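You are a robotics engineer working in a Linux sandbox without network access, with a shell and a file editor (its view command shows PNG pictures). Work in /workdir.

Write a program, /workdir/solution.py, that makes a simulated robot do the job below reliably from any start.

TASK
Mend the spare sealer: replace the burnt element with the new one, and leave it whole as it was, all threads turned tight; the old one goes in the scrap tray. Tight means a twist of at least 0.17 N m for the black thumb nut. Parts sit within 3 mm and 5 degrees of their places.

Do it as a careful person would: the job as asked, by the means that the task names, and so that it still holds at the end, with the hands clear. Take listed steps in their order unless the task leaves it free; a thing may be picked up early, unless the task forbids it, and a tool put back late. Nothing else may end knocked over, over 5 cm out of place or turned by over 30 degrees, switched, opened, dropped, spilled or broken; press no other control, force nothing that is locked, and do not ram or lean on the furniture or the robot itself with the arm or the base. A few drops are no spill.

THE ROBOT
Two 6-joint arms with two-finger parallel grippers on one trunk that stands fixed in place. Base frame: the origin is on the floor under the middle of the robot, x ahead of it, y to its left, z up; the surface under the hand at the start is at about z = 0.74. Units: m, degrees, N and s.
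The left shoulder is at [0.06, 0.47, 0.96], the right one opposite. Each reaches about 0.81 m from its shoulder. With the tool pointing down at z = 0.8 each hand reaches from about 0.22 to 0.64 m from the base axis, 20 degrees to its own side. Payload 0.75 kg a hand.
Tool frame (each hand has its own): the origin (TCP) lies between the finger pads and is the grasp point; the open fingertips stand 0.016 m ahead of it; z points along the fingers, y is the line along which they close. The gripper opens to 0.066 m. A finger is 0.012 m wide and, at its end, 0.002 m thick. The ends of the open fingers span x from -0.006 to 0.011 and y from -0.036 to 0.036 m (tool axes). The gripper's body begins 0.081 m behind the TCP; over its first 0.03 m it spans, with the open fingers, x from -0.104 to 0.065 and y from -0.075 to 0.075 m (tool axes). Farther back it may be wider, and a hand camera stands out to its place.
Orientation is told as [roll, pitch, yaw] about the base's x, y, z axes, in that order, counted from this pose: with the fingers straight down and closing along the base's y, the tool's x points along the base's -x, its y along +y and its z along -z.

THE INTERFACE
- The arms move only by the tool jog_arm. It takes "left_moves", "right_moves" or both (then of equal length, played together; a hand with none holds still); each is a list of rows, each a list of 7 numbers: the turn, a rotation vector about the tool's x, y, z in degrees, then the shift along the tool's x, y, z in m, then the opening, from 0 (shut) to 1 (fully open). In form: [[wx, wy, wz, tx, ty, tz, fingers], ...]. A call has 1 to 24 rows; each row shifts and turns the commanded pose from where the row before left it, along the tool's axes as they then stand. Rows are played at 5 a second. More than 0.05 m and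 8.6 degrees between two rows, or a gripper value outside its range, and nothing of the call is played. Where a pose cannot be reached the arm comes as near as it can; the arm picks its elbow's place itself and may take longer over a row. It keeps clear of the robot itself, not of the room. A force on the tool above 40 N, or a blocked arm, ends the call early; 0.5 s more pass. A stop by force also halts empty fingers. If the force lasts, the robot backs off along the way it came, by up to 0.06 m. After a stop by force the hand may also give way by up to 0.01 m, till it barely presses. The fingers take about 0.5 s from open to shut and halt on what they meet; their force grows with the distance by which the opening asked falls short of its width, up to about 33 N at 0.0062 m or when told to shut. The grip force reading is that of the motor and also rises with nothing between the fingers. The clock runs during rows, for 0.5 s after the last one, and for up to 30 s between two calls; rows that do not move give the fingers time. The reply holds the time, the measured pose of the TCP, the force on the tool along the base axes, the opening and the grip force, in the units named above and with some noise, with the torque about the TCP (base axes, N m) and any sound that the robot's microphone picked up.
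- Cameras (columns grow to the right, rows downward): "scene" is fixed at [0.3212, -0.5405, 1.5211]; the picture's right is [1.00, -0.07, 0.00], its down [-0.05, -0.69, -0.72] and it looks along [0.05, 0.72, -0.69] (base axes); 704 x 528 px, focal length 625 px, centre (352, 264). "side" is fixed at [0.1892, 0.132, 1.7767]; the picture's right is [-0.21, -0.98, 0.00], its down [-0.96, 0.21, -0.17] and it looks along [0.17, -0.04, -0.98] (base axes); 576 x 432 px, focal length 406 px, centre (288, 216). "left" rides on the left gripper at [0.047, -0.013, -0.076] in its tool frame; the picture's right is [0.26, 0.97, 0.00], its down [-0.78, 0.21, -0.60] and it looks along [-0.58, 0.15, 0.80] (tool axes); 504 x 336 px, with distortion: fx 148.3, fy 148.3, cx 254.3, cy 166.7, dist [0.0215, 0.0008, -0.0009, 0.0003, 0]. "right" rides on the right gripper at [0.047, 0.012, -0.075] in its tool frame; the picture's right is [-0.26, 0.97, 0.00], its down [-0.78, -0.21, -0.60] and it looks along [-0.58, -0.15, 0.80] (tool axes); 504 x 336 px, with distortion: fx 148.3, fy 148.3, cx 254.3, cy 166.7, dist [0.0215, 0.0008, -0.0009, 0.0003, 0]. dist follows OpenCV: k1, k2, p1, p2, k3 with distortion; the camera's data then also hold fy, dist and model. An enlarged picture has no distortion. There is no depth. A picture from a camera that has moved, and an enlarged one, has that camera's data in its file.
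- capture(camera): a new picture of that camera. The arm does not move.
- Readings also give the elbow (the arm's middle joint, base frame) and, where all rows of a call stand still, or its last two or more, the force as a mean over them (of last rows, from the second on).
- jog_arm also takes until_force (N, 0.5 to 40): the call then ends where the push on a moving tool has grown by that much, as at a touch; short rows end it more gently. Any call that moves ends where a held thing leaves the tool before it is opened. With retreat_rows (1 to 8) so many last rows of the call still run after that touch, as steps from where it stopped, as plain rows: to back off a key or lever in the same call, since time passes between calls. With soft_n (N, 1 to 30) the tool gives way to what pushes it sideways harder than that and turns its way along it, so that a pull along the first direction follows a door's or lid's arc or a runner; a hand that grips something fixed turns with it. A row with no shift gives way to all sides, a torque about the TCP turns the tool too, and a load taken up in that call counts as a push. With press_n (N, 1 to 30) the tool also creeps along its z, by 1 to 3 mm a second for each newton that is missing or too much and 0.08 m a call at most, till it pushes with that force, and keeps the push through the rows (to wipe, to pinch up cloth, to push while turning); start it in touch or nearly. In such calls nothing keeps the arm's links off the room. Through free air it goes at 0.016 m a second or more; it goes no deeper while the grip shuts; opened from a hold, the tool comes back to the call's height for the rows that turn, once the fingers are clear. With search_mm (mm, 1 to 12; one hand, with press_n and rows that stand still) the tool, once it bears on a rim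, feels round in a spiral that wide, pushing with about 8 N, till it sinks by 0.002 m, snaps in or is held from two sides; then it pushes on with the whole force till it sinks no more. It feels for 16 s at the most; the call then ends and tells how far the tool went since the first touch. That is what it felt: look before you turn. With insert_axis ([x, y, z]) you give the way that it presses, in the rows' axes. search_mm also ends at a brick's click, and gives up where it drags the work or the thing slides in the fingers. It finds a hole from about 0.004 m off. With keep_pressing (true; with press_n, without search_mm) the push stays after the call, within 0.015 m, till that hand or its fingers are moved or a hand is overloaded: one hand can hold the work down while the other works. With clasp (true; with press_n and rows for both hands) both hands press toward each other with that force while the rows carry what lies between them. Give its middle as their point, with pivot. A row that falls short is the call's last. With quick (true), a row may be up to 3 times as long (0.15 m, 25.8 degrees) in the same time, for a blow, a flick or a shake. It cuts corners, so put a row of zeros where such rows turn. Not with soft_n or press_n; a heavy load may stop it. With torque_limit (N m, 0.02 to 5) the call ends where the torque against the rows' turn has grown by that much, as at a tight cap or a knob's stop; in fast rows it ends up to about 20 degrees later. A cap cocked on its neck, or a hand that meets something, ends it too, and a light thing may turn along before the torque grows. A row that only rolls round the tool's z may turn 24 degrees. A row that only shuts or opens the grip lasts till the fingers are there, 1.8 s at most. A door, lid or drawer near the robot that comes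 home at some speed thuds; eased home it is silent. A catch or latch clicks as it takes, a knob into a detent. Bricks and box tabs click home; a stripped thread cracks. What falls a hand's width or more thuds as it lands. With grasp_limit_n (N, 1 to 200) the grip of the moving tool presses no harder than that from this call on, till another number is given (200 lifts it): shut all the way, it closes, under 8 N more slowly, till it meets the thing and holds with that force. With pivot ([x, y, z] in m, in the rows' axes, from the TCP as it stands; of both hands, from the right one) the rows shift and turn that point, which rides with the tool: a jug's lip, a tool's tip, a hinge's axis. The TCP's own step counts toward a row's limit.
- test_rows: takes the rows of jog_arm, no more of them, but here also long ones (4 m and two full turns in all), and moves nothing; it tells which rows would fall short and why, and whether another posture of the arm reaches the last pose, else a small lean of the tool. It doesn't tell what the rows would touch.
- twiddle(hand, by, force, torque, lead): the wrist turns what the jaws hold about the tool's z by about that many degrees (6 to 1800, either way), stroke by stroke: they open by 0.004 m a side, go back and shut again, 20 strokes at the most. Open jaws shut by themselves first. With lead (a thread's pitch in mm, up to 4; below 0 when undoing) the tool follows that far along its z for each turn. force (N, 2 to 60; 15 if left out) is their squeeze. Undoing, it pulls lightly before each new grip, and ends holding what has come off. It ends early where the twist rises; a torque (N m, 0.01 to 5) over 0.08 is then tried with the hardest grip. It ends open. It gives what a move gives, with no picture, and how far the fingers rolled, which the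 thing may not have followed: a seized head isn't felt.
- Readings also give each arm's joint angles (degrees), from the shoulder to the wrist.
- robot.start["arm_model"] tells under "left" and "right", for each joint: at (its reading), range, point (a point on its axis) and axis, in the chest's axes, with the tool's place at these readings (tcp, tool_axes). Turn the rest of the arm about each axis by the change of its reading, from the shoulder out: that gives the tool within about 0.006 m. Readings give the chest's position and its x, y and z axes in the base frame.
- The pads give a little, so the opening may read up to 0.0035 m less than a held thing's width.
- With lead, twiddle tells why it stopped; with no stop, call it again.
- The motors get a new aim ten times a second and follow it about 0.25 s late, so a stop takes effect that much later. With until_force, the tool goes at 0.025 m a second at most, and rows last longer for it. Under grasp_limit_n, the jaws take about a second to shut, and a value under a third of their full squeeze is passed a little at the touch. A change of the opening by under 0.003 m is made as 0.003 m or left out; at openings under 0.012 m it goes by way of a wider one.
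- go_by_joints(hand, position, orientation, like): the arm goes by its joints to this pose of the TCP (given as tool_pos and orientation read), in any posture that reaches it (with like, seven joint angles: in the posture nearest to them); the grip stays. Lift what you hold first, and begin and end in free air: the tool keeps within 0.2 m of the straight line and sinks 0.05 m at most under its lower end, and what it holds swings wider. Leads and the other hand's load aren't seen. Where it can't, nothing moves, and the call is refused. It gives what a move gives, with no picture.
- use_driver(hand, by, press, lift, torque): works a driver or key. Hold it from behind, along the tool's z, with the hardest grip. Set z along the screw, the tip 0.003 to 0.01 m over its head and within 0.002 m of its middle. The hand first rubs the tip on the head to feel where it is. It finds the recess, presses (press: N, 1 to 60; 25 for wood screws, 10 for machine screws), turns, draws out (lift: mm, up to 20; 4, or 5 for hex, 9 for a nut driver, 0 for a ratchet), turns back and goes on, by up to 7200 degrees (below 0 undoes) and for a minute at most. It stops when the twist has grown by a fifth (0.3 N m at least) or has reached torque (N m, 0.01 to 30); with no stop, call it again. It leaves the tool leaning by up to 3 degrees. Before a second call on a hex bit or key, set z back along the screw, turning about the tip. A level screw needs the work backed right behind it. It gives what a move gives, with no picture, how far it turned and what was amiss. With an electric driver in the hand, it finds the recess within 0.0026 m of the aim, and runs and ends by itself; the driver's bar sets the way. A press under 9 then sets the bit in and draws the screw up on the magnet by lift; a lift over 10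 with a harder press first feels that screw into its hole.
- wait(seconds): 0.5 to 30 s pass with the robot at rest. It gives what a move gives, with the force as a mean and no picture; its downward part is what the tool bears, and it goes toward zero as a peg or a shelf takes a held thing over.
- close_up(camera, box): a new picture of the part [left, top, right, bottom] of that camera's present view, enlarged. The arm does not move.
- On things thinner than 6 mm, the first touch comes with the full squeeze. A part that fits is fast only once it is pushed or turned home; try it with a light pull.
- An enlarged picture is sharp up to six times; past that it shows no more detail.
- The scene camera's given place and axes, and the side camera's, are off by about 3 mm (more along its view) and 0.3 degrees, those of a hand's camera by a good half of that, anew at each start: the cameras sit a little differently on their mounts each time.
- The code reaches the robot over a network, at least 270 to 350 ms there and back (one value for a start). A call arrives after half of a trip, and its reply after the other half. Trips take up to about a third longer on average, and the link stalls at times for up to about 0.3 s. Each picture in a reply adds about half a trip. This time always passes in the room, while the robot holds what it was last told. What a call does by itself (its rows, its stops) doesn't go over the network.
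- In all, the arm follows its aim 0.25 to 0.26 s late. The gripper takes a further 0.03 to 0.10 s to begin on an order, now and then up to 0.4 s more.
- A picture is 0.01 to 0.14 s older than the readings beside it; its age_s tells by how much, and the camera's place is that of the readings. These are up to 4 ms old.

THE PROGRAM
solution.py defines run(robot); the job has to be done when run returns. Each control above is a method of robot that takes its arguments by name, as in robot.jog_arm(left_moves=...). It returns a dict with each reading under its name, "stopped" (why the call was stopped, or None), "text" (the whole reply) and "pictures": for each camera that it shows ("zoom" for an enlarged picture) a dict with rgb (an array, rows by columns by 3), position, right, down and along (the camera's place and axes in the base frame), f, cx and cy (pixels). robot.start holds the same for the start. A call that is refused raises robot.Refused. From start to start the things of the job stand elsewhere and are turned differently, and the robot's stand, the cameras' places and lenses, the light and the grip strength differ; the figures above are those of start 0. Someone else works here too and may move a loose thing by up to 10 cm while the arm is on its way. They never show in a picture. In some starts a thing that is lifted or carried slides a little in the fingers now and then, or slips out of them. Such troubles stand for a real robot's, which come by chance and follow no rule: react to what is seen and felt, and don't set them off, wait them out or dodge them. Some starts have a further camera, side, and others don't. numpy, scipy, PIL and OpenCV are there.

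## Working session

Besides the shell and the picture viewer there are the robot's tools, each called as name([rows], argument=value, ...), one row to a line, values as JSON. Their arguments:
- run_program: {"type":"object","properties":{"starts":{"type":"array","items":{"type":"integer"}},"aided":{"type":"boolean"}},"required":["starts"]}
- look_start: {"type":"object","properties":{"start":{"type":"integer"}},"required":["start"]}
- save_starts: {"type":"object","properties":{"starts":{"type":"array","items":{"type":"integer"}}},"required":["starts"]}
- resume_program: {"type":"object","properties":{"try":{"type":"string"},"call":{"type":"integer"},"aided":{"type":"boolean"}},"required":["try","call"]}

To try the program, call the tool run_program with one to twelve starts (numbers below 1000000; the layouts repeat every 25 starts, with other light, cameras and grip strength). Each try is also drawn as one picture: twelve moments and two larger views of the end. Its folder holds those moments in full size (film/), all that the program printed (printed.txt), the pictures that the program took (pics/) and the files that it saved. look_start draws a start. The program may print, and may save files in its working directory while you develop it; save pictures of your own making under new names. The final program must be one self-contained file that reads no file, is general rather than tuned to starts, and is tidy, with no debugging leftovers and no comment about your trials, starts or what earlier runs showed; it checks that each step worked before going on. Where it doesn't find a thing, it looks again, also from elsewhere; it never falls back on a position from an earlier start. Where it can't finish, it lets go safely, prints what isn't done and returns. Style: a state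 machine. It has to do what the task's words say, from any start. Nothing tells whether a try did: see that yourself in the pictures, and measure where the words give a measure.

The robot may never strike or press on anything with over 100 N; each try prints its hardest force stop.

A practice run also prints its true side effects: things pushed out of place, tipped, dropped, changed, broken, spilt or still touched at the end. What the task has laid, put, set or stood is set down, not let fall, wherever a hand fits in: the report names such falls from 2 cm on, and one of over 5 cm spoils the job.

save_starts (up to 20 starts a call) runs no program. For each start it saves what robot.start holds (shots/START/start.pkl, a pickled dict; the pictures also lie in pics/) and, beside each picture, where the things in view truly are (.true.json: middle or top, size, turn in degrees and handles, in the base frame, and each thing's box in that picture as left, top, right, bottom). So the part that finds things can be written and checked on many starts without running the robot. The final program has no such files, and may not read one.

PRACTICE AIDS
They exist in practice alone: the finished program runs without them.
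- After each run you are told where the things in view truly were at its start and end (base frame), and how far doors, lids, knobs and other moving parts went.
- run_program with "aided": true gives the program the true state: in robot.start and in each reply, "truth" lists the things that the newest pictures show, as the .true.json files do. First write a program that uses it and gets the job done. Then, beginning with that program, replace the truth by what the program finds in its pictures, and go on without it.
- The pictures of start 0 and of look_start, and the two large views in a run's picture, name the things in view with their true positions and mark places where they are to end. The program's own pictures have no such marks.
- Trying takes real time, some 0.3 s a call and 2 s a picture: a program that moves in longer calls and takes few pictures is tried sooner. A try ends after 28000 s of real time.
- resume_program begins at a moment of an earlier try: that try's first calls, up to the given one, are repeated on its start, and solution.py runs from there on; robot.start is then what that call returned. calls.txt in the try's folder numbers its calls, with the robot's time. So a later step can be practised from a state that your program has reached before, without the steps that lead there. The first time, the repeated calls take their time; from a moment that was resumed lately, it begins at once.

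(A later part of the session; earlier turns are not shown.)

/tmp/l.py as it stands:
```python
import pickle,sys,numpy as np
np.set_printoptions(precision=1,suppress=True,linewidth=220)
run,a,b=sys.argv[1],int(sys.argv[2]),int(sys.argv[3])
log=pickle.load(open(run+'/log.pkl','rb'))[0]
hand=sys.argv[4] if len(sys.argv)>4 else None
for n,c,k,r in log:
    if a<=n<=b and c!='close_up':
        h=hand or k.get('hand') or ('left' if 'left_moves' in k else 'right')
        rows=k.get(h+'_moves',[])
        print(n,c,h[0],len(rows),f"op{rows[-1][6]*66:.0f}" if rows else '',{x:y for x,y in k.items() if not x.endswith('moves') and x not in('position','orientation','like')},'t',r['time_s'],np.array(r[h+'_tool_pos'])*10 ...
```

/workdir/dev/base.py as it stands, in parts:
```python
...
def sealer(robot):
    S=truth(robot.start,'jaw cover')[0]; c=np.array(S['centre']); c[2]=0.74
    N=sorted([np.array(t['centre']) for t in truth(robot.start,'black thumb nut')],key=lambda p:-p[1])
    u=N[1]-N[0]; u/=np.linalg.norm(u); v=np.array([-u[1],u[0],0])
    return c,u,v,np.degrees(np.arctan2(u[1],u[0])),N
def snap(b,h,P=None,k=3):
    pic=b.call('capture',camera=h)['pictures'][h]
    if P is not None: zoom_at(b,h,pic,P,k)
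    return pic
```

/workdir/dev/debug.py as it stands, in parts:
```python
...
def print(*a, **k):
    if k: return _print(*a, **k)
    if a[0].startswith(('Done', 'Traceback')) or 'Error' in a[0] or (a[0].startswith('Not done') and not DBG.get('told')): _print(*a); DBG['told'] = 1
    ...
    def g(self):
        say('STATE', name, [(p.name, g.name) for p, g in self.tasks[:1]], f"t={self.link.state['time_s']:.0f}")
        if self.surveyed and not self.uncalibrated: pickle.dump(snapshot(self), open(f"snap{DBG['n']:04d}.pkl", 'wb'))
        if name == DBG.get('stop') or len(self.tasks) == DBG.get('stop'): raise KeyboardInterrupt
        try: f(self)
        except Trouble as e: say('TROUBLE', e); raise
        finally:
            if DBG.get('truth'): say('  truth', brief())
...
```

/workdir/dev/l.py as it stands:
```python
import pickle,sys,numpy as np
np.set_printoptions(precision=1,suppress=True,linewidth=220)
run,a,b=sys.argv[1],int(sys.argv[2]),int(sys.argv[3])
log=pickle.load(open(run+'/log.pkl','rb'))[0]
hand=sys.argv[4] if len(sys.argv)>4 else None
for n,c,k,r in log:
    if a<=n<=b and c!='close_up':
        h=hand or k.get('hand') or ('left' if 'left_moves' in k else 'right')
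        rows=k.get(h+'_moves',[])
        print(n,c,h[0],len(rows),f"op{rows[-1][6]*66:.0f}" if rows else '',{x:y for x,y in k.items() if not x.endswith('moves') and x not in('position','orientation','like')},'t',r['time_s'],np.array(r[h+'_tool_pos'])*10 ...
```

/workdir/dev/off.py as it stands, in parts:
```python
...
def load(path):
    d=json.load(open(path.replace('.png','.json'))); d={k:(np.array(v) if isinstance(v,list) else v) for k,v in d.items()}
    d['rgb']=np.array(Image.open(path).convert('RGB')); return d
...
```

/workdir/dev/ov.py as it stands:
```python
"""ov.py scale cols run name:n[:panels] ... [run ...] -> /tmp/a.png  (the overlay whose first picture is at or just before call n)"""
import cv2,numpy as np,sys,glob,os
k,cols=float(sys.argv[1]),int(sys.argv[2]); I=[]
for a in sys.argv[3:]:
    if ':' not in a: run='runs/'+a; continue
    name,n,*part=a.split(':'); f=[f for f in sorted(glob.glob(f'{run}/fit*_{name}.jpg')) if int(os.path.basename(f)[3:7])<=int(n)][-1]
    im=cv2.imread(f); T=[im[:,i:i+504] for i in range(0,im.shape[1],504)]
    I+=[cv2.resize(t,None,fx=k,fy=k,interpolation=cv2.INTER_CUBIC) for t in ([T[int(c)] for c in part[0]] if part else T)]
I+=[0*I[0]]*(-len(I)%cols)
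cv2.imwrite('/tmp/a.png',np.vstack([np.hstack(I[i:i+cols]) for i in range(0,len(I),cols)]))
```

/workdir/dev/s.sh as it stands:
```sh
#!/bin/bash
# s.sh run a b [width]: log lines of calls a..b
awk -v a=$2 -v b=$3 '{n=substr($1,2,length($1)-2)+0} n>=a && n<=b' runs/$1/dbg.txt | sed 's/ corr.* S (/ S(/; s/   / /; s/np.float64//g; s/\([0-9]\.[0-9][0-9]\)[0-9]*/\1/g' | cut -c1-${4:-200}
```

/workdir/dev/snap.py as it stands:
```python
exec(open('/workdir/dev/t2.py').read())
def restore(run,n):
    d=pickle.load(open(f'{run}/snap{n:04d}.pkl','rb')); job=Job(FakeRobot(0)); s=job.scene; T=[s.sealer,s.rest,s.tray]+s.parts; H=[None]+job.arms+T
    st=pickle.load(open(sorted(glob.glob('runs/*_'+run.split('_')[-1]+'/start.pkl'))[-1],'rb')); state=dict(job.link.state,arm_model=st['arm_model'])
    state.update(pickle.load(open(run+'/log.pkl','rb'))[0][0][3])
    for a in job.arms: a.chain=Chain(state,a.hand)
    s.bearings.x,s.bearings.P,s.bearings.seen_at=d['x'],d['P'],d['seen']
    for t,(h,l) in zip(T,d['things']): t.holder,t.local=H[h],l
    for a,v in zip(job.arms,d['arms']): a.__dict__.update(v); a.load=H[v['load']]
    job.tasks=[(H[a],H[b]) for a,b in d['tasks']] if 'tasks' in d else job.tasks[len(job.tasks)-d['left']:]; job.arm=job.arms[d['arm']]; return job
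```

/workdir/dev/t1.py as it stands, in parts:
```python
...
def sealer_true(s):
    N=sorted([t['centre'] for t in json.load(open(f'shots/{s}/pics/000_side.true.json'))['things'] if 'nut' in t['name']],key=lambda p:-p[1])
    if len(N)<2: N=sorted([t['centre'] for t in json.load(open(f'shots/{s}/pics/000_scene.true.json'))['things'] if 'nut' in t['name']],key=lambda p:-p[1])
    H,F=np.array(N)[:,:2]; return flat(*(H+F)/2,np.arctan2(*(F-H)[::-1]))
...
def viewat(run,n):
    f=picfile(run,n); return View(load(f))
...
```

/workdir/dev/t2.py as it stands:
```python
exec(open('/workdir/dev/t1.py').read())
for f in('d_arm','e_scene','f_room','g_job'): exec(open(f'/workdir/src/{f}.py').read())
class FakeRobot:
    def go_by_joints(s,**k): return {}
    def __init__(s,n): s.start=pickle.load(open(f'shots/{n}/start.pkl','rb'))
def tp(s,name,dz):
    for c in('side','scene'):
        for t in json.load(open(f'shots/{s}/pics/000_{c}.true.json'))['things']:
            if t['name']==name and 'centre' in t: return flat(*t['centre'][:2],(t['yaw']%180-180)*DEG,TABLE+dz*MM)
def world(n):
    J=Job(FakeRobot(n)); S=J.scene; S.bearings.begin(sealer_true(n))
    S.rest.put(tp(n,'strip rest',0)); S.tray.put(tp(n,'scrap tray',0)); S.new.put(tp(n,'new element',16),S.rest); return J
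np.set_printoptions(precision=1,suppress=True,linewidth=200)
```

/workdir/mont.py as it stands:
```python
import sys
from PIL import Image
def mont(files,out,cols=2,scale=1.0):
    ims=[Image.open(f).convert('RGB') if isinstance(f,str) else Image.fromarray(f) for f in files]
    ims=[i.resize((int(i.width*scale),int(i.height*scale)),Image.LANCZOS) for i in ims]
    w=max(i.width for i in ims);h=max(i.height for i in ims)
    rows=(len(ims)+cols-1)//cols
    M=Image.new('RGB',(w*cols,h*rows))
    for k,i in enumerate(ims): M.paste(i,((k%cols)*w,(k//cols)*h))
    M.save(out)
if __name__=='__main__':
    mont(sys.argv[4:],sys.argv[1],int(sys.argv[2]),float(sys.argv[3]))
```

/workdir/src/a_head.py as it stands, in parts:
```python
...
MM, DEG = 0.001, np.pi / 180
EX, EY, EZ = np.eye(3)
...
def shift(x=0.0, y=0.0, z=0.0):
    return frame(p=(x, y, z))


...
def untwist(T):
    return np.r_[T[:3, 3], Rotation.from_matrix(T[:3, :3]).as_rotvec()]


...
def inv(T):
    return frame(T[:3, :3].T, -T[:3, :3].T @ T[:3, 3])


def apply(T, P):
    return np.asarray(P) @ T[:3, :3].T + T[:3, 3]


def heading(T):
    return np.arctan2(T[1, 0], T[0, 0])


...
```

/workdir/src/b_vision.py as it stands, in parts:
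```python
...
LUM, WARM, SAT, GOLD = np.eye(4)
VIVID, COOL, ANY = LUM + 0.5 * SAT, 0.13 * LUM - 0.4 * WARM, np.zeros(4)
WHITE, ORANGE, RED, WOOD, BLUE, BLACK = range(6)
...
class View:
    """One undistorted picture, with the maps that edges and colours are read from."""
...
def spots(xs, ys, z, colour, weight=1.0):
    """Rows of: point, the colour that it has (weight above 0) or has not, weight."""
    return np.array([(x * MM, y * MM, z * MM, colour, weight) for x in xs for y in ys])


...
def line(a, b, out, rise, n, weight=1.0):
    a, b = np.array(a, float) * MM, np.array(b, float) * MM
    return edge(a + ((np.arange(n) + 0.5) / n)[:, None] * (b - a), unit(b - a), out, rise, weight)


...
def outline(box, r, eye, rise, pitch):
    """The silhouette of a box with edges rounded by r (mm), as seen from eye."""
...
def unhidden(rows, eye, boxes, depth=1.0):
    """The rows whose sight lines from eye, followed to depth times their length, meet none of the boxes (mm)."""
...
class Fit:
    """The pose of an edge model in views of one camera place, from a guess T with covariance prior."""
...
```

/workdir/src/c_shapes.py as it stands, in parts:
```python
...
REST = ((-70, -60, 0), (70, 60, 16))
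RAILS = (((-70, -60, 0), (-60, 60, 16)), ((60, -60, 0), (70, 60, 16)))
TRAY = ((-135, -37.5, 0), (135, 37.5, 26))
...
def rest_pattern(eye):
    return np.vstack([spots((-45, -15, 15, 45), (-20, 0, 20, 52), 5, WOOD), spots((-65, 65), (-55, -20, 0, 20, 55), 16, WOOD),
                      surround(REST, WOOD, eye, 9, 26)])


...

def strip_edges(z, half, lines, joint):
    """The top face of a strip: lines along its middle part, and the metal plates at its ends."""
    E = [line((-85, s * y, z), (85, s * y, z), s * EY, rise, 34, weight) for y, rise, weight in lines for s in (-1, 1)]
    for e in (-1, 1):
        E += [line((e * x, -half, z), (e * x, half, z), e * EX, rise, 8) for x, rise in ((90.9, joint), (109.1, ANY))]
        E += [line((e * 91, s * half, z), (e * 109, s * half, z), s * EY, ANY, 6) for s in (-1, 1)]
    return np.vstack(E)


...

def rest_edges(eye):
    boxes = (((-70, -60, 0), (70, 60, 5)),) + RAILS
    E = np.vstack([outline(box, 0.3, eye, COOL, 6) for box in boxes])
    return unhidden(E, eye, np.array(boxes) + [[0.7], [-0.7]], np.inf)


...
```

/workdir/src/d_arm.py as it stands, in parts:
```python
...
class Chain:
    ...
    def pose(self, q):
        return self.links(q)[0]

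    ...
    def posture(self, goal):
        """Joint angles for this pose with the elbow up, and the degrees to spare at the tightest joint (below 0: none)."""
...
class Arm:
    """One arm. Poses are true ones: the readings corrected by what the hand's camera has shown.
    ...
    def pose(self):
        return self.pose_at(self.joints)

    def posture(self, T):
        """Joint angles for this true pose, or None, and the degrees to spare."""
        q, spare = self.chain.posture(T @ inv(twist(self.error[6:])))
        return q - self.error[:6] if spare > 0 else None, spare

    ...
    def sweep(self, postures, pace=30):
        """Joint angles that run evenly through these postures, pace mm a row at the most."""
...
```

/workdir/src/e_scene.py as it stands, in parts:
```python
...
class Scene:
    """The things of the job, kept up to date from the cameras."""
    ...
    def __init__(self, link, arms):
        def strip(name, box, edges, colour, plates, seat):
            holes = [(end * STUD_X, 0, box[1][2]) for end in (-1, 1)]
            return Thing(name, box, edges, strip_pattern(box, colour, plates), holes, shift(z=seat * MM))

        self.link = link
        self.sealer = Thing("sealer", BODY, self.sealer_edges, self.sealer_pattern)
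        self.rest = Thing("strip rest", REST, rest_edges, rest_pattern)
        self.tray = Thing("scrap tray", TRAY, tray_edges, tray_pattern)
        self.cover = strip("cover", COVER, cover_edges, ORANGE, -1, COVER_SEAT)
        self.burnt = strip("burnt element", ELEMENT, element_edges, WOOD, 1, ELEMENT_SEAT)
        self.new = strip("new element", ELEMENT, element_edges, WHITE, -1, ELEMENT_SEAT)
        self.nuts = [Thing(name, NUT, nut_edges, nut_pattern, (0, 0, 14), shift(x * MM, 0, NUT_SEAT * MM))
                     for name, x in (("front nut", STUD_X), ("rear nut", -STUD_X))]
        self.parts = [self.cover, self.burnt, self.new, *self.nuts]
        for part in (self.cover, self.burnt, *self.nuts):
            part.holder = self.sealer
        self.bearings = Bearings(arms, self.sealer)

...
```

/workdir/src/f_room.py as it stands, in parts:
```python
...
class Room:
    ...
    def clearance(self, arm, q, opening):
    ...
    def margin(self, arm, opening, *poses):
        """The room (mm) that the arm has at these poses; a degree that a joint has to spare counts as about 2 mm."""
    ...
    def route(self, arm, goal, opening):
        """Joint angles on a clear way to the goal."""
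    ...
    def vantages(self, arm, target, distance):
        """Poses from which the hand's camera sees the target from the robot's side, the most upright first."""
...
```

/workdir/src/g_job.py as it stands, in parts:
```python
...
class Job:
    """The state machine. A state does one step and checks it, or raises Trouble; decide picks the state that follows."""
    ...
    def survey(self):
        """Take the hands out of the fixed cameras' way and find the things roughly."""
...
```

```bash
cd /workdir && python dev/ov.py 1 3 021_start7 sealer:393:0 burnt:396:01 021_start3 sealer:419:0 burnt:419:01; python dev/l.py runs/021_start7 386 393; python dev/l.py runs/021_start3 884 889; python dev/l.py runs/021_start8 1 8; cat dev/t1.py | head -30
```

```text
386 jog_arm l 2 op23 {} t 764.0 [588.5  71.  771.2] [ 25.7  -6.4 -92. ] F [-12.8   9.5   3.1] T [0.13, 0.03, 0.0] w 22.8 0.1 
387 jog_arm l 9 op23 {} t 766.8 [588.4  73.3 849.6] [ 25.9  -6.2 -91.6] F [-0.3 -0.5 -5.6] T [-0.11, -0.15, 0.08] w 22.8 0.1 
389 jog_arm l 2 op33 {} t 768.8 [588.7  72.  854.2] [ 26.2  -6.6 -91.7] F [ 14.  -12.6  -3. ] T [0.08, 0.08, 0.14] w 32.8 0.1 
390 jog_arm l 2 op33 {} t 770.1 [588.8  72.  854.2] [ 26.2  -6.6 -91.7] F [ 13.9 -13.9  -4.3] T [0.11, 0.08, 0.13] w 32.8 0.1 
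392 jog_arm l 14 op66 {} t 774.5 [556.3  74.  879.4] [ -0.2 -21.3 -11.1] F [ 3.2 -2.9 -4.1] T [0.04, -0.15, -0.13] w 65.8 0.1 
885 jog_arm r 2 op37 {} t 1643.9 [511.7 -48.8 841.4] [ -0.3 -34.5 120.2] F [-16.7  -9.9   1.5] T [0.0, -0.15, 0.02] w 36.9 0.1 
886 jog_arm r 2 op37 {} t 1645.2 [514.  -47.7 851.8] [ -1.3 -34.4 120.5] F [-21.1 -14.3   4.6] T [0.15, -0.04, 0.06] w 36.9 0.0 
887 jog_arm r 4 op37 {} t 1647.0 [514.9 -47.1 855. ] [ -1.7 -34.4 120.7] F [-4.9 -3.3  6.3] T [-0.14, 0.06, 0.0] w 36.9 0.1 
888 jog_arm r 4 op37 {} t 1648.5 [513.6 -47.1 854. ] [ -1.3 -34.6 120.6] F [-22.1 -14.2   5.9] T [0.09, -0.15, 0.02] w 36.9 0.1 
889 go_by_joints r 0  {'hand': 'right'} t 1649.7 [517.5 -45.5 874.7] [ -3.7 -34.6 122.1] F [-4.5 -1.8  7.3] T [-0.1, 0.05, 0.04] w 36.9 0.0 
1 go_by_joints l 0  {'hand': 'left'} t 0.9 [ 345.5  300.5 1081.4] [ 0.5  1.  -0.1] F [-1.2  1.4 -2.7] T [-0.06, -0.06, 0.0] w 66.0 0.0 
2 jog_arm l 9 op66 {} t 3.6 [ 259.3  440.2 1000. ] [ 0.  -0.1  0. ] F [ 4.1 -1.7  3.1] T [-0.03, 0.14, 0.14] w 66.0 0.1 
3 go_by_joints r 0  {'hand': 'right'} t 4.6 [343.6 -75.9 999.2] [-1.4  0.9  0.3] F [2.  2.2 0.3] T [-0.09, 0.08, 0.02] w 66.0 0.0 
4 jog_arm r 15 op66 {} t 8.5 [ 260.2 -439.6 1000.8] [ 0.  -0.2  0.1] F [7.2 2.7 3.1] T [0.04, -0.13, -0.15] w 66.0 0.0 
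7 jog_arm l 2 op66 {} t 11.7 [259.3 440.2 999.9] [0. 0. 0.] F [ 4.5 -2.7  2.8] T [-0.07, 0.14, 0.14] w 66.0 0.0 
8 jog_arm l 2 op66 {} t 12.9 [259.3 440.2 999.9] [0. 0. 0.] F [ 3.7 -1.3  3.4] T [-0.05, 0.1, 0.13] w 66.0 0.0 
import sys; sys.path.insert(0,'/workdir')
exec(open('/workdir/an4.py').read().split("if __name__")[0])
for f in('a_head','b_vision','c_shapes'): exec(open(f'/workdir/src/{f}.py').read())
from mont import mont
import time
def sealer_true(s):
    N=sorted([t['centre'] for t in json.load(open(f'shots/{s}/pics/000_side.true.json'))['things'] if 'nut' in t['name']],key=lambda p:-p[1])
    if len(N)<2: N=sorted([t['centre'] for t in json.load(open(f'shots/{s}/pics/000_scene.true.json'))['things'] if 'nut' in t['name']],key=lambda p:-p[1])
    H,F=np.array(N)[:,:2]; return flat(*(H+F)/2,np.arctan2(*(F-H)[::-1]))
if os.path.exists('/tmp/a.png'): os.remove('/tmp/a.png')
def picfile(run,n):
    """picture taken at my call number n"""
    log=pickle.load(open(run+'/log.pkl','rb'))[0]; ns=[l[0] for l in log if l[1]=='close_up']
    fs=sorted(glob.glob(run+'/pics/*_zoom.png'),key=lambda f:int(os.path.basename(f).split('_')[0])); return fs[ns.index(n)]

def viewat(run,n):
    f=picfile(run,n); return View(load(f))
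def fitof(run,n,name=None):
    F=[f for f in pickle.load(open(run+'/log.pkl','rb'))[1] if min(f['n'])<=n and (name is None or f['name']==name)]; return F[-1]
def draw(v,T,lines,crop=None,k=2,gamma=.75):
    im=cv2.resize((255*(v.rgb/255.)**gamma).astype(np.uint8),None,fx=k,fy=k,interpolation=cv2.INTER_CUBIC)
    for P,col in lines:
        u=(v.pixels(apply(T,np.array(P,float)*MM))+.5)*k-.5
        cv2.polylines(im,[(u*16).round().astype(np.int32)],False,col,1,cv2.LINE_AA,4)
    return im if crop is None else im[crop[1]*k:crop[3]*k,crop[0]*k:crop[2]*k]
def rect(x0,x1,y,z): return [(x0,-y,z),(x1,-y,z),(x1,y,z),(x0,y,z),(x0,-y,z)]
def ring(x,z,a,b=None): return [(x+a*np.cos(t),(b or a)*np.sin(t),z) for t in np.linspace(0,2*np.pi,40)]
def backproject(v,T,uv,axis,value):
    o=inv(T)[:3,3]; d=inv(T)[:3,:3]@np.r_[(np.array(uv)-v.c)/v.f,1]; return ((o+d*(value*MM-o[axis])/d[axis])/MM).round(2)
def triang(obs):
```

View /tmp/a.png

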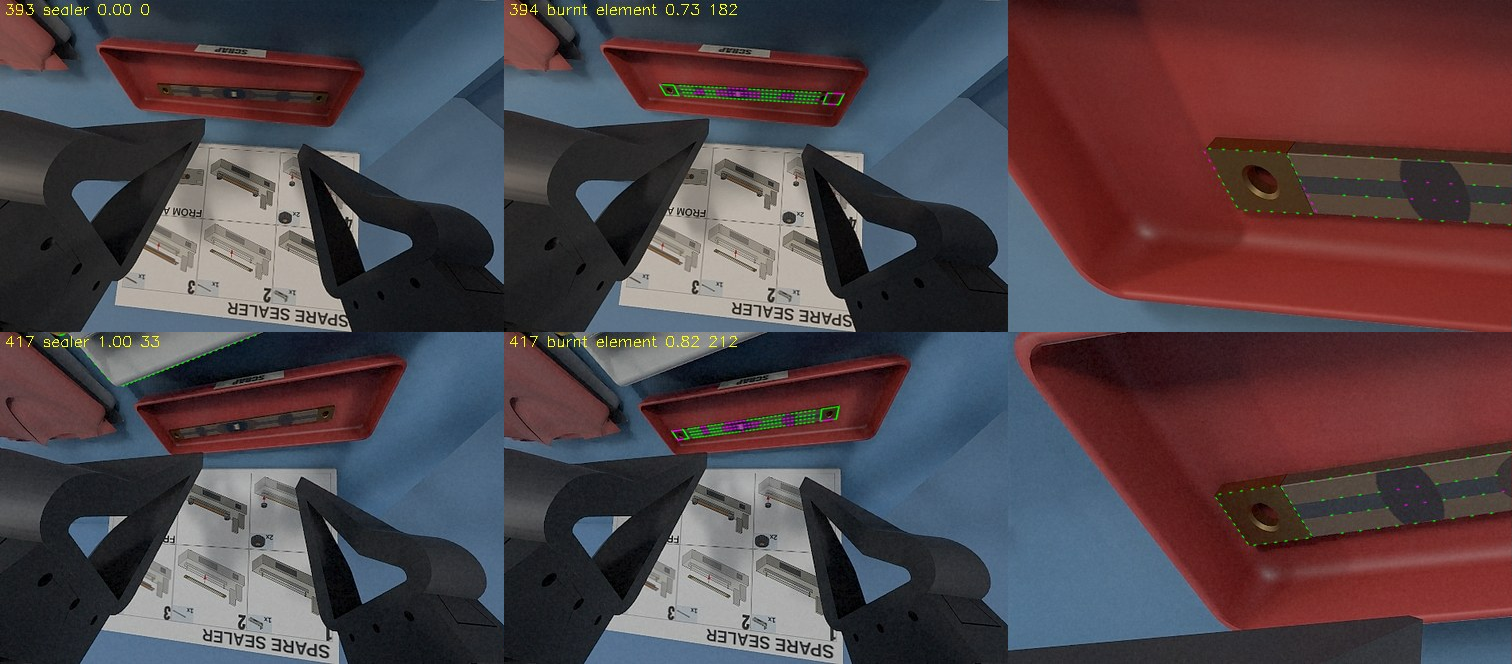

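```bash
cd /workdir && dev/s.sh 021_start3 860 912 | grep -v "truth" | cut -c1-170; python - <<'E'
import pickle,numpy as np
np.set_printoptions(precision=1,suppress=True,linewidth=200)
L=pickle.load(open('runs/021_start3/log.pkl','rb'))[0]
for n,c,k,r in L[868:892]:
    if c!='close_up': print(n,c,len(k.get('right_moves',[])),np.array(r['right_joint angles']),np.array(r['right_tool_pos'])*1000,r['right_grip_width'])
st=pickle.load(open('runs/021_start3/start.pkl','rb')); print(st['arm_model']['right']['range'])
E
```

```text
[860] sight right True 0.87 335 S(476.0 50.6 -71.3)
[860] see front nut  True 0.89 42 n6/7 moved (-0.1 -0.1 -0.2 -0.4 -0.1 -0.0) sd (1.1 0.5 0.7) onS (100.2 -0.9 69.5)
[862] tighten 2.80 True z 69.50 rose 0.1 roll 0.02 [ 0.27 -0.19  0.15] 22.9
[866] sight right True 0.89 339 S(476.5 50.8 -71.2)
[866] see front nut  True 0.90 43 n0/1 moved (0.5 0.2 -0.6 -0.3 -0.4 0.0) sd (1.2 0.5 0.7) onS (99.7 -1.0 68.9)
[868] tighten 3.19 True z 68.88 rose -0.2 roll 0.02 [0.34 0.03 0.13] 22.9
[872] sight right True 0.87 336 S(476.6 50.5 -71.2)
[872] see front nut  True 0.92 44 n0/1 moved (-0.2 -0.1 -0.2 -0.5 -0.4 -0.0) sd (1.1 0.4 0.7) onS (100.0 -1.0 68.7)
[874] tighten 3.59 True z 68.67 rose 0.3 roll 0.05 [ 0.3  -0.12  0.12] 22.9
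[878] sight right True 0.87 337 S(476.7 50.7 -71.2)
[878] see front nut  True 0.89 42 n8/9 moved (-0.6 -0.3 0.1 -0.4 -0.0 -0.0) sd (1.1 0.4 0.7) onS (100.6 -0.9 68.7)
[880] tighten 3.99 True z 68.73 rose 0.2 roll -0.22 [-0.04  0.18  0.2 ] 22.9
[884] sight right True 0.86 332 S(478.0 50.7 -70.6)
[884] see front nut  True 0.94 45 n0/1 moved (0.2 0.1 -0.4 -0.5 -0.0 -0.0) sd (1.1 0.4 0.7) onS (100.4 -0.9 68.3)
[888] !! None ['right hand out of reach, approached as far as the arm can: row 3 (row 3: joint 2 at its end (1 is at the shoulder); short by 0.00 m and 1.0 degrees)']
[889] TROUBLE the right hand was out of reach
[889] STATE back_off [('front nut', 'sealer')] t=1650
[891] STATE tighten [('front nut', 'sealer')] t=1652
[895] sight right True 0.93 69 S(477.2 51.2 -70.6)
[895] see front nut  True 0.91 44 n0/1 moved (0.9 -0.1 -0.3 -0.4 -0.1 -0.0) sd (0.6 0.8 0.8) onS (99.6 -0.5 68.0)
[898] sight right True 0.64 54 S(477.1 50.9 -70.4)
[898] see front nut  True 0.53 26 n0/9 moved (1.5 -0.1 2.4 -0.3 0.1 0.0) sd (0.7 0.9 0.7) onS (98.3 0.0 70.4)
[901] sight right True 0.89 308 S(477.8 50.6 -70.5)
[901] see front nut  True 0.91 44 n0/1 moved (-2.0 0.3 -2.5 -0.3 -0.1 -0.0) sd (1.0 0.3 0.8) onS (100.0 -0.9 67.9)
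[908] sight right True 0.79 304 S(477.6 50.5 -70.5)
[908] see front nut  True 0.89 42 n0/1 moved (-0.1 -0.0 -0.2 -0.4 -0.5 0.0) sd (1.3 0.4 0.6) onS (100.1 -0.9 67.7)
[911] tighten 0.00 True z 67.69 rose -0.1 roll -0.02 [ 0.14 -0.3 0.17] 23.09
869 jog_arm 3 [ 51.2  60.6   0.   38.  -23.9  76.5  81.2] [501.4 -46.3 827.6] 0.0369
870 jog_arm 24 [ 32.6  68.2   0.   23.5  34.4  86.7 -88.4] [510.5 -47.7 842.2] 0.0369
873 jog_arm 2 [ 32.6  68.9   0.   22.1  34.4  87.5 -88.4] [510.6 -47.6 842.3] 0.0229
874 jog_arm 24 [ 51.2  60.3   0.   39.1 -23.8  75.7  81.9] [500.7 -47.2 824.9] 0.0229
875 jog_arm 3 [ 51.2  60.5   0.   38.3 -23.9  76.4  81.3] [501.6 -47.3 827.5] 0.0369
876 jog_arm 24 [ 32.7  69.3   0.   21.4  34.3  87.7 -88.1] [510.4 -47.2 841.9] 0.0369
879 jog_arm 2 [ 32.7  69.6   0.   20.7  34.2  88.1 -88.2] [510.5 -47.1 842.2] 0.0229
880 jog_arm 24 [ 51.   60.3   0.   39.3 -24.2  74.9  81.6] [503.4 -46.9 824.7] 0.0229
881 jog_arm 3 [ 51.1  60.6   0.   37.7 -23.9  76.4  81.3] [503.7 -45.9 830.3] 0.0369
882 jog_arm 24 [ 32.6  68.4   0.   22.9  34.4  87.2 -88.3] [510.  -47.6 843.3] 0.0369
885 jog_arm 2 [ 32.5  69.4   0.   21.2  34.4  87.9 -88.5] [511.7 -48.8 841.4] 0.0369
886 jog_arm 2 [ 32.5  69.3   0.   19.5  34.3  88.6 -87.8] [514.  -47.7 851.8] 0.0369
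887 jog_arm 4 [ 32.5  69.4   0.   18.8  34.3  88.8 -87.5] [514.9 -47.1 855. ] 0.0369
888 jog_arm 4 [ 32.5  69.2   0.   19.2  34.5  88.9 -87.6] [513.6 -47.1 854. ] 0.0369
889 go_by_joints 0 [ 32.4  69.2   0.   15.6  34.5  90.5 -86.8] [517.5 -45.5 874.7] 0.0369
890 jog_arm 2 [ 32.4  69.1   0.   16.2  34.4  90.4 -86.7] [516.6 -46.3 871.3] 0.0469
891 jog_arm 2 [ 32.4  69.1   0.   16.3  34.4  90.4 -86.6] [516.3 -46.2 871. ] 0.0469
892 jog_arm 24 [ 49.6  60.5   0.   28.5 -20.1  86.1  69.3] [505.7 -51.7 874.3] 0.0369
[[-175.0, 175.0], [-104.0, 70.0], [0.0, 0.0], [2.0, 178.0], [-175.0, 175.0], [-105.0, 126.0], [-175.0, 175.0]]
```

```bash
cd /workdir && cat > /tmp/t.py <<'E'
exec(open('/workdir/dev/t2.py').read())
run='runs/021_start8'; J=Job(FakeRobot(8)); S=J.scene; V=[viewat(run,5),viewat(run,6)]
S.fixed_views=lambda:V; Arm.move=lambda *a,**k:0; J.survey()
print(S.sealer.pose[:2,3]/MM,heading(S.sealer.pose)/DEG, sealer_true(8)[:2,3]/MM, S.rest.pose[:2,3]/MM,S.tray.pose[:2,3]/MM,S.new.pose[:3,3]/MM)
a=J.arms[0]; a.aim=a.posture(a.home)[0]; R=J.room; print('home',R.clearance(a,a.aim,66)/MM)
for T in R.vantages(a,apply(S.sealer.pose,(.02,0,.05)),.25):
    try: R.route(a,T,66); ok=1
    except Trouble: ok=0
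    print(T[:3,3]/MM,heading(T)/DEG,R.margin(a,66,T),ok,[round(R.clearance(a,q,66)/MM) for q in a.sweep([a.aim,a.posture(T)[0]])])
E
python /tmp/t.py; for k in 0 1 2 3 4 5 6 7 9 10 11; do echo -n "$k: "; grep -m1 "STATE undo" runs/021_start$k/dbg.txt | cut -c1-5 | tr '\n' ' '; awk '/STATE undo/{exit} /see/{printf "%s %s %s %s; ", $3,$5,$6,$7}' runs/021_start$k/dbg.txt; echo; done
```

```text
[430.  92.] -78.0 [434.   90.5] [306.  60.] [546. 120.] [264.  63. 756.]
home 15.254107058272913
[412.2  90.8 960. ] 165.97427407008334 54.40946407771877 0 [2, 2, 0, 0, 0, 0, 0, 0, 0, 4, 14, 35, 56, 76, 96, 114]
[384.   97.9 952.9] 165.97427407008334 72.04382564424483 0 [1, 0, 0, 0, 0, 0, 0, 0, 0, 0, 0, 17, 37, 58, 79, 100]
[357.3 104.5 940.9] 165.97427407008334 82.18404134722569 0 [2, 0, 0, 0, 0, 0, 0, 0, 0, 0, 2, 8, 29, 52, 75, 98]
[441.2  83.6 961.8] 165.97427407008334 29.501510579450674 0 [5, 6, 6, 0, 0, 0, 0, 6, 16, 30, 46, 64, 82, 94, 90, 91]
[333.1 110.6 924.3] 165.97427407008334 69.3468741311153 0 [6, 0, 0, 0, 0, 0, 0, 0, 0, 0, 6, 6, 6, 8, 28, 51, 76, 101]
[312.1 115.8 903.6] 165.97427407008334 72.42985989194621 0 [10, 2, 0, 0, 0, 0, 0, 0, 0, 0, 0, 4, 6, 6, 6, 15, 32, 55, 78, 87]
[458.3 116.3 954.9] -133.2475802336112 35.73139676698373 1 [7, 9, 6, 0, 0, 0, 0, 0, 6, 10, 31, 48, 64, 64, 55]
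[294.8 120.1 879.5] 165.97427407008334 43.372505531930756 0 [12, 6, 0, 0, 0, 0, 0, 0, 0, 0, 0, 0, 1, 6, 6, 6, 7, 21, 42, 56, 62, 43]
0: [40]  scrap True 0.88 66; strip True 1.00 22; new False 0.05 7; new False 0.07 18; new False 0.04 10; new False 0.04 10; new True 0.98 148; new True 0.97 242; 
1: [32]  scrap True 0.84 57; strip False 0.11 4; strip True 0.70 69; new True 0.99 150; new True 0.94 237; 
2: [51]  scrap True 1.00 49; strip False 0.36 8; strip False 0.64 56; strip False 0.64 54; strip False 0.67 60; strip False 0.65 56; strip False 0.60 35; strip False 0.68 51; strip False 0.09 3; strip True 0.71 60; new True 0.85 129; new False 0.67 169; new True 0.85 217; 
3: [31]  scrap True 0.97 56; strip False 0.00 0; strip True 0.73 66; new True 1.00 151; new True 0.94 237; 
4: [33]  scrap True 0.85 55; strip False 0.00 0; strip True 0.76 68; new True 0.99 149; new True 0.99 248; 
5: [31]  scrap True 0.92 59; strip False 0.60 21; strip True 0.79 70; new True 0.99 150; new True 0.93 234; 
6: [31]  scrap True 0.76 48; strip False 0.00 0; strip True 0.72 68; new True 0.99 149; new True 0.97 246; 
7: [31]  scrap True 0.86 54; strip False 0.33 8; strip True 0.71 65; new True 0.84 127; new True 0.85 215; 
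9: [34]  scrap True 0.93 38; strip True 0.68 13; new no guesses ; new True 0.87 131; new False 0.67 174; new True 0.83 220; 
10: [31]  scrap True 0.88 38; strip False 0.00 0; strip True 0.72 78; new True 0.86 119; new True 0.80 193; 
11: [42]  scrap True 0.88 56; strip True 0.89 32; new False 0.05 7; new False 0.13 32; new False 0.11 27; new False 0.11 28; new True 0.99 150; new True 1.00 254; 
```

```bash
cd /workdir && grep -n "see" runs/021_start2/dbg.txt | head -13 | cut -c1-170; python dev/ov.py 1 3 021_start2 strip:28:0 strip:44:0 new:51:0 021_start7 strip:27:0 new:31:0 021_start10 strip:27:0 new:31:012
```

```text
11:[24]   see scrap tray  True 1.00 49 n0/1 moved (0.2 5.4 0.1 -0.0 -0.0 2.3) sd (0.6 0.8 0.5) onS (-9.9 111.4 0.1)
15:[25]   see strip rest  False 0.36 8 n8/9 moved (-6.0 -4.3 0.0 0.0 0.0 -0.6) sd (6.0 0.5 0.5) onS (10.2 -137.8 0.0)
17:[27]   see strip rest  False 0.64 56 n0/9 moved (-5.9 -1.9 -0.5 -0.1 -0.0 -0.9) sd (0.3 0.2 0.4) onS (1.9 -139.3 -0.5)
19:[32]   see strip rest  False 0.64 54 n0/9 moved (-5.6 -1.7 -0.5 -0.1 -0.0 -1.0) sd (0.3 0.2 0.4) onS (2.3 -139.0 -0.5)
21:[34]   see strip rest  False 0.67 60 n0/9 moved (-4.6 2.3 -0.4 -0.1 0.0 -1.2) sd (0.3 0.1 0.4) onS (2.2 -139.1 -0.4)
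23:[36]   see strip rest  False 0.65 56 n0/9 moved (-4.7 2.3 -0.6 -0.1 -0.0 -1.0) sd (0.3 0.1 0.4) onS (2.3 -139.2 -0.6)
25:[38]   see strip rest  False 0.60 35 n6/9 moved (-8.5 3.4 0.0 0.0 0.0 -5.0) sd (0.4 0.5 0.5) onS (-6.8 -143.1 0.0)
27:[40]   see strip rest  False 0.68 51 n0/9 moved (-2.7 2.3 -0.2 -0.1 -0.0 -2.9) sd (0.3 0.2 0.5) onS (-1.6 -141.5 -0.2)
29:[42]   see strip rest  False 0.09 3 n1/9 moved (-0.0 8.6 0.0 0.0 -0.0 1.4) sd (6.0 2.1 0.5) onS (62.3 66.8 0.0)
31:[44]   see strip rest  True 0.71 60 n0/9 moved (0.9 3.2 -0.3 -0.1 0.0 0.8) sd (0.4 0.3 0.4) onS (-7.0 -142.3 -0.3)
35:[45]   see new element  True 0.85 129 n1/8 moved (5.4 -5.2 9.9 2.6 -3.2 -1.5) sd (1.1 0.4 0.7) onS (14.0 -188.9 25.9)
37:[48]   see new element  False 0.67 169 n0/9 moved (-1.1 1.2 -2.3 -1.0 0.0 -0.1) sd (0.4 0.2 0.3) onS (12.7 -187.9 23.6)
39:[51]   see new element  True 0.85 217 n0/9 moved (2.3 1.3 -1.8 1.0 -0.2 0.1) sd (0.3 0.1 0.1) onS (9.3 -183.4 14.2)
```

View /tmp/a.png

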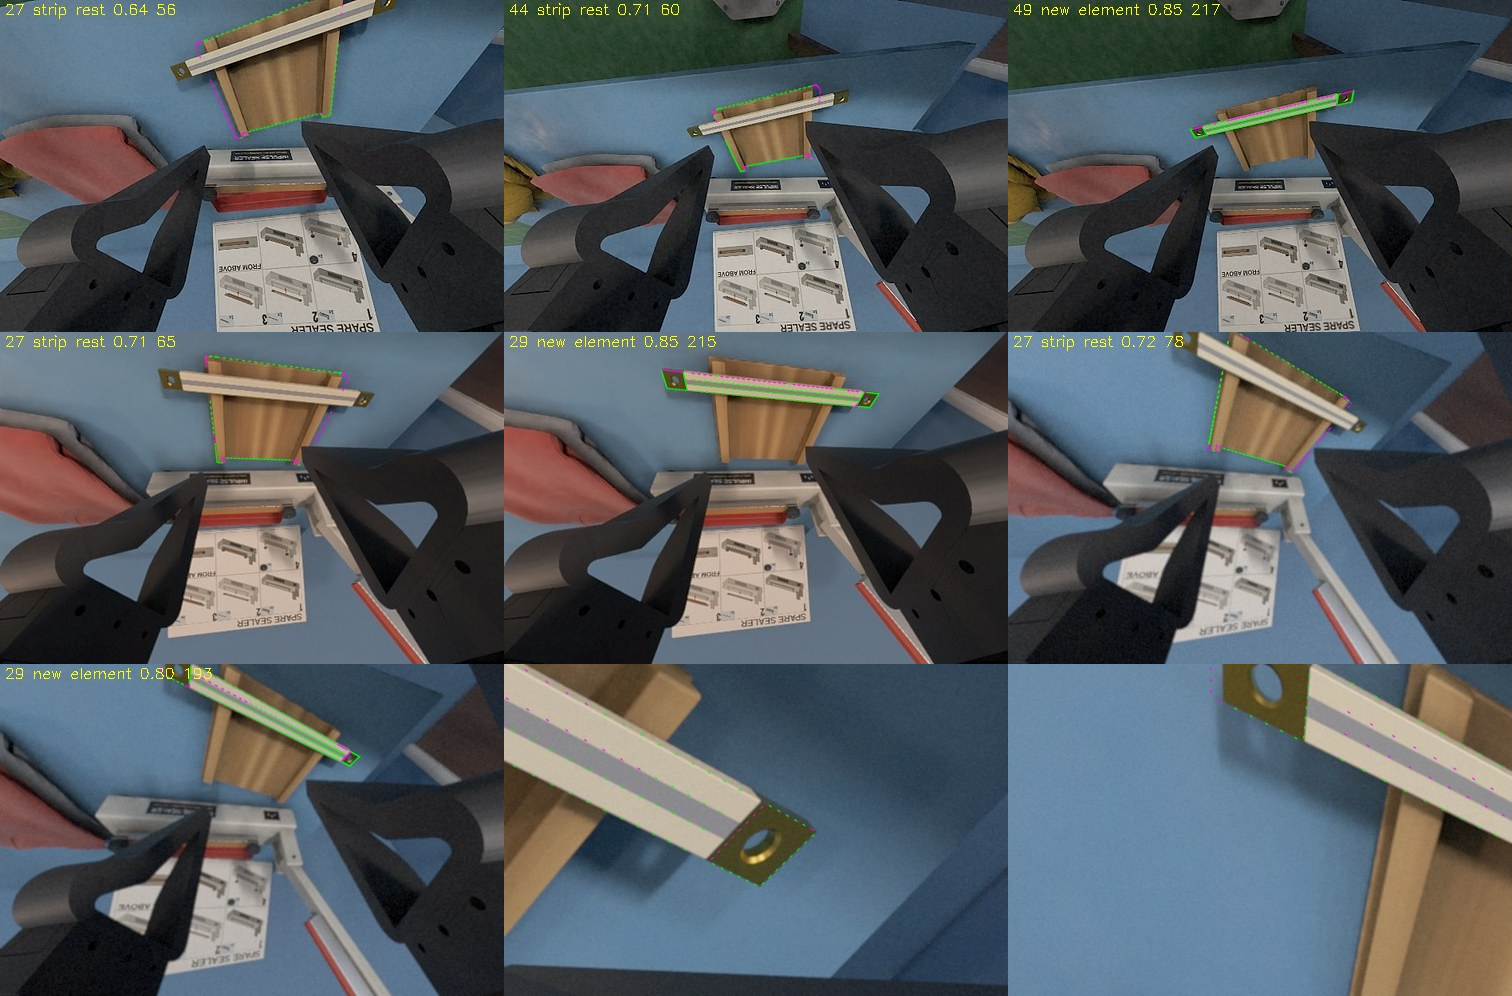

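```bash
cd /workdir && cat > dev/ev.py <<'E'
exec(open('/workdir/dev/snap.py').read())
import functools
@functools.lru_cache(None)
def rundata(run):
    log,fits,_=pickle.load(open(run+'/log.pkl','rb')); ns=[l[0] for l in log if l[1]=='close_up']
    fs=sorted(glob.glob(run+'/pics/*_zoom.png'),key=lambda f:int(os.path.basename(f).split('_')[0])); return fits,dict(zip(ns,fs))
def viewsof(run,f):
    V=[]
    for n,c in zip(f['n'],f['clear']):
        v=View(load(rundata(run)[1][n])); v.pose=f['pose']; v.clear=cv2.imdecode(c,0); V.append(v)
    return V
def cases(pattern,name):
    for run in sorted(glob.glob('runs/'+pattern)):
        for f in rundata(run)[0]:
            if f['name']==name and all(n in rundata(run)[1] for n in f['n']): yield run,f
E
cat > /tmp/t.py <<'E'
exec(open('/workdir/dev/ev.py').read())
print([ (len(rundata(r)[1])) for r in sorted(glob.glob('runs/021*'))])
C=[(viewsof(r,f),f) for r,f in cases('021*','strip rest') if f['hits']>45][::2]; print(len(C))
for xo in (70,67,66,65,64,63):
  for yo,zb in((60,5),(58,5),(56,5),(55,5),(60,4),(60,6)):
    if (yo,zb)!=(60,5) and xo!=65: continue
    boxes=(((-70,-60,0),(70,60,zb)),((-xo,-yo,0),(-55,yo,16)),((55,-yo,0),(xo,yo,16)))
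    def m(eye): return unhidden(np.vstack([outline(b,.3,eye,COOL,6) for b in boxes]),eye,np.array(boxes)+[[.7],[-.7]],np.inf)
    s=[Fit(V,f['T'],m,Scene.STANDING).share for V,f in C]; print(xo,yo,zb,np.mean(s).round(3),np.min(s).round(2))
E
python /tmp/t.py
```

```text
[371, 357, 322, 324, 357, 373, 339, 367, 403, 140, 2, 309]
29
70 60 5 0.81 0.65
67 60 5 0.881 0.75
66 60 5 0.914 0.76
65 60 5 0.918 0.79
65 58 5 0.884 0.51
65 56 5 0.851 0.65
65 55 5 0.85 0.67
65 60 4 0.904 0.72
65 60 6 0.911 0.78
64 60 5 0.863 0.6
63 60 5 0.832 0.66
```

```bash
cd /workdir && python - <<'EOF'
from dev.ed import *
with Ed(C) as e:
    e.rep("RAILS = (((-70, -60, 0), (-60, 60, 16)), ((60, -60, 0), (70, 60, 16)))","RAILS = (((-65.3, -60, 0), (-55, 60, 16)), ((55, -60, 0), (65.3, 60, 16)))")
    e.rep("spots((-65, 65), (-55, -20, 0, 20, 55), 16, WOOD)","spots((-60, 60), (-55, -20, 0, 20, 55), 16, WOOD)")
    e.cut("def strip_edges(","def rest_edges(",'''def strip_edges(eye, top, half, lines, joint, weight):
    """A strip: lines (y, z, map, weight) along its middle part, and the metal plates at its ends, whose joints have this weight."""
    E = [line((-85, y, z), (85, y, z), np.sign(y) * EY, rise, 34, w) for y, z, rise, w in lines]
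    for e in (-1, 1):
        E += [line((e * x, -half, top), (e * x, half, top), e * EX, rise, 8, w) for x, rise, w in ((90.9, joint, weight), (109.1, ANY, 1))]
        E += [line((e * 91, y, z), (e * 109, y, z), np.sign(y) * EY, ANY, 6) for y, z in flanks(eye, top, half)]
    return np.vstack(E)


def flanks(eye, top, half):
    """y and z of the two long edges that bound a strip as seen from eye."""
    return [(side * half, top * (side * eye[1] < half * MM)) for side in (-1, 1)]


def cover_edges(eye):
    return strip_edges(eye, 9, 9.85, [(y, 9, -WARM, 1) for y in (-9.62, 9.62)], -WARM, 3)


def element_edges(weight):
    def edges(eye):
        lines = [(y, z, ANY, 1) for y, z in flanks(eye, 5, 6.9)] + [(y, 5, WARM + LUM, 0.4) for y in (-2, 2)]
        return strip_edges(eye, 5, 7, lines, GOLD, weight)
    return edges


''')
with Ed(E) as e:
    e.rep('ELEMENT, element_edges, WOOD','ELEMENT, element_edges(1), WOOD')
    e.rep('ELEMENT, element_edges, WHITE','ELEMENT, element_edges(3), WHITE')
EOF
cat > /tmp/t.py <<'E'
exec(open('/workdir/dev/ev.py').read())
for name,m in(('new element',element_edges(3)),('burnt element',element_edges(1)),('cover',cover_edges)):
    R=[]
    for r,f in cases('021*',name):
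        if f['share']<.6: continue
        V=viewsof(r,f); g=Fit(V,f['T'],m,Scene.LYING); d=untwist(inv(f['T'])@g.T)
        alt=max((Fit(V,f['T']@shift(x*MM),m,Scene.LYING) for x in(-18,-9,9,18)),key=lambda a:a.hits*a.share*(abs(untwist(inv(g.T)@a.T)[0])>.004))
        da=untwist(inv(g.T)@alt.T)[0]/MM
        R.append((f['share'],g.share,*(d[:3]/MM),alt.share*(abs(da)>4)))
        if abs(da)>4 and (alt.hits*alt.share>g.hits*g.share or alt.share>.87) and name!='burnt element': print('  ',r[9:],f['n'],f'{g.share:.2f} {g.hits:.0f} alt {da:.0f} {alt.share:.2f} {alt.hits:.0f} sd {np.sqrt(alt.cov[0,0])/MM:.1f}')
    R=np.array(R); np.set_printoptions(precision=2); print(name,len(R),'mean',R.mean(0),'p5',np.percentile(R,5,0),'p95',np.percentile(R,95,0))
E
python /tmp/t.py
```

```text
   start0 [404, 405] 0.74 148 alt -17 0.95 209 sd 1.5
   start0 [408, 409] 0.74 161 alt -18 0.95 248 sd 0.3
   start0 [418, 419] 0.65 111 alt -15 0.85 160 sd 0.3
   start0 [422, 423] 0.60 98 alt -16 0.78 146 sd 0.3
   start0 [426, 427] 0.60 97 alt -17 0.78 147 sd 0.3
   start0 [428, 429] 0.60 97 alt -19 0.74 144 sd 2.2
   start0 [430, 431] 0.61 98 alt -16 0.78 146 sd 0.3
   start0 [432, 433] 0.60 97 alt -16 0.77 144 sd 0.3
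   start0 [434, 435] 0.60 96 alt -16 0.76 143 sd 0.3
   start0 [438, 439] 0.59 106 alt -13 0.85 160 sd 0.3
   start0 [442, 443] 0.55 89 alt -15 0.75 133 sd 0.4
   start0 [448, 449] 0.63 97 alt -18 0.73 136 sd 0.3
   start0 [452, 453] 0.60 93 alt -20 0.70 131 sd 2.3
   start0 [454, 455] 0.60 93 alt -17 0.72 133 sd 0.3
   start0 [456, 457] 0.60 92 alt -20 0.74 136 sd 2.3
   start0 [458, 459] 0.60 93 alt -18 0.75 138 sd 0.3
   start0 [462, 463] 0.63 101 alt -17 0.78 143 sd 0.3
   start0 [466, 467] 0.60 93 alt -17 0.72 132 sd 0.3
   start0 [469, 470] 0.61 94 alt -20 0.69 129 sd 2.4
   start0 [471, 472] 0.61 94 alt -17 0.70 129 sd 0.3
   start0 [473, 474] 0.60 93 alt -18 0.73 134 sd 0.3
   start0 [475, 476] 0.61 94 alt -18 0.72 133 sd 0.3
   start0 [477, 478] 0.61 94 alt -20 0.72 131 sd 2.4
   start0 [481, 482] 0.78 135 alt -19 0.98 189 sd 0.1
   start0 [485, 486] 0.69 113 alt -16 0.83 151 sd 0.3
   start0 [490, 491] 0.67 119 alt -18 0.85 169 sd 0.3
   start0 [497, 498, 499] 0.82 254 alt -8 0.80 267 sd 0.2
   start10 [28] 0.78 132 alt -18 0.78 141 sd 0.2
   start10 [433, 434, 435] 0.74 219 alt -5 0.96 288 sd 0.0
   start2 [45] 0.78 143 alt -9 0.81 148 sd 0.9
   start5 [436, 437, 438] 0.74 263 alt 7 0.92 296 sd 0.2
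   start5 [454, 455, 456] 0.73 267 alt -11 0.78 292 sd 0.2
   start5 [472, 473, 474] 0.77 264 alt -12 0.78 291 sd 0.2
   start5 [477, 478, 479] 0.76 250 alt -19 0.78 258 sd 0.2
   start5 [482, 483, 484] 0.77 268 alt -19 0.79 297 sd 0.2
   start9 [28] 0.81 148 alt 5 0.93 170 sd 0.6
new element 196 mean [ 0.89  0.89 -0.57  0.02 -0.58  0.72] p5 [ 0.75  0.6  -2.56 -0.33 -1.51  0.61] p95 [0.99 0.99 0.24 0.37 0.18 0.83]
burnt element 63 mean [ 0.81  0.81 -0.3  -0.15 -0.74  0.71] p5 [ 0.73  0.69 -2.84 -0.91 -2.6   0.62] p95 [ 0.9   0.89  0.14  0.23 -0.01  0.8 ]
cover 145 mean [ 0.92  0.92  0.   -0.   -0.09  0.65] p5 [ 0.84  0.87 -0.04 -0.12 -0.32  0.54] p95 [0.99 0.98 0.07 0.14 0.18 0.76]
```

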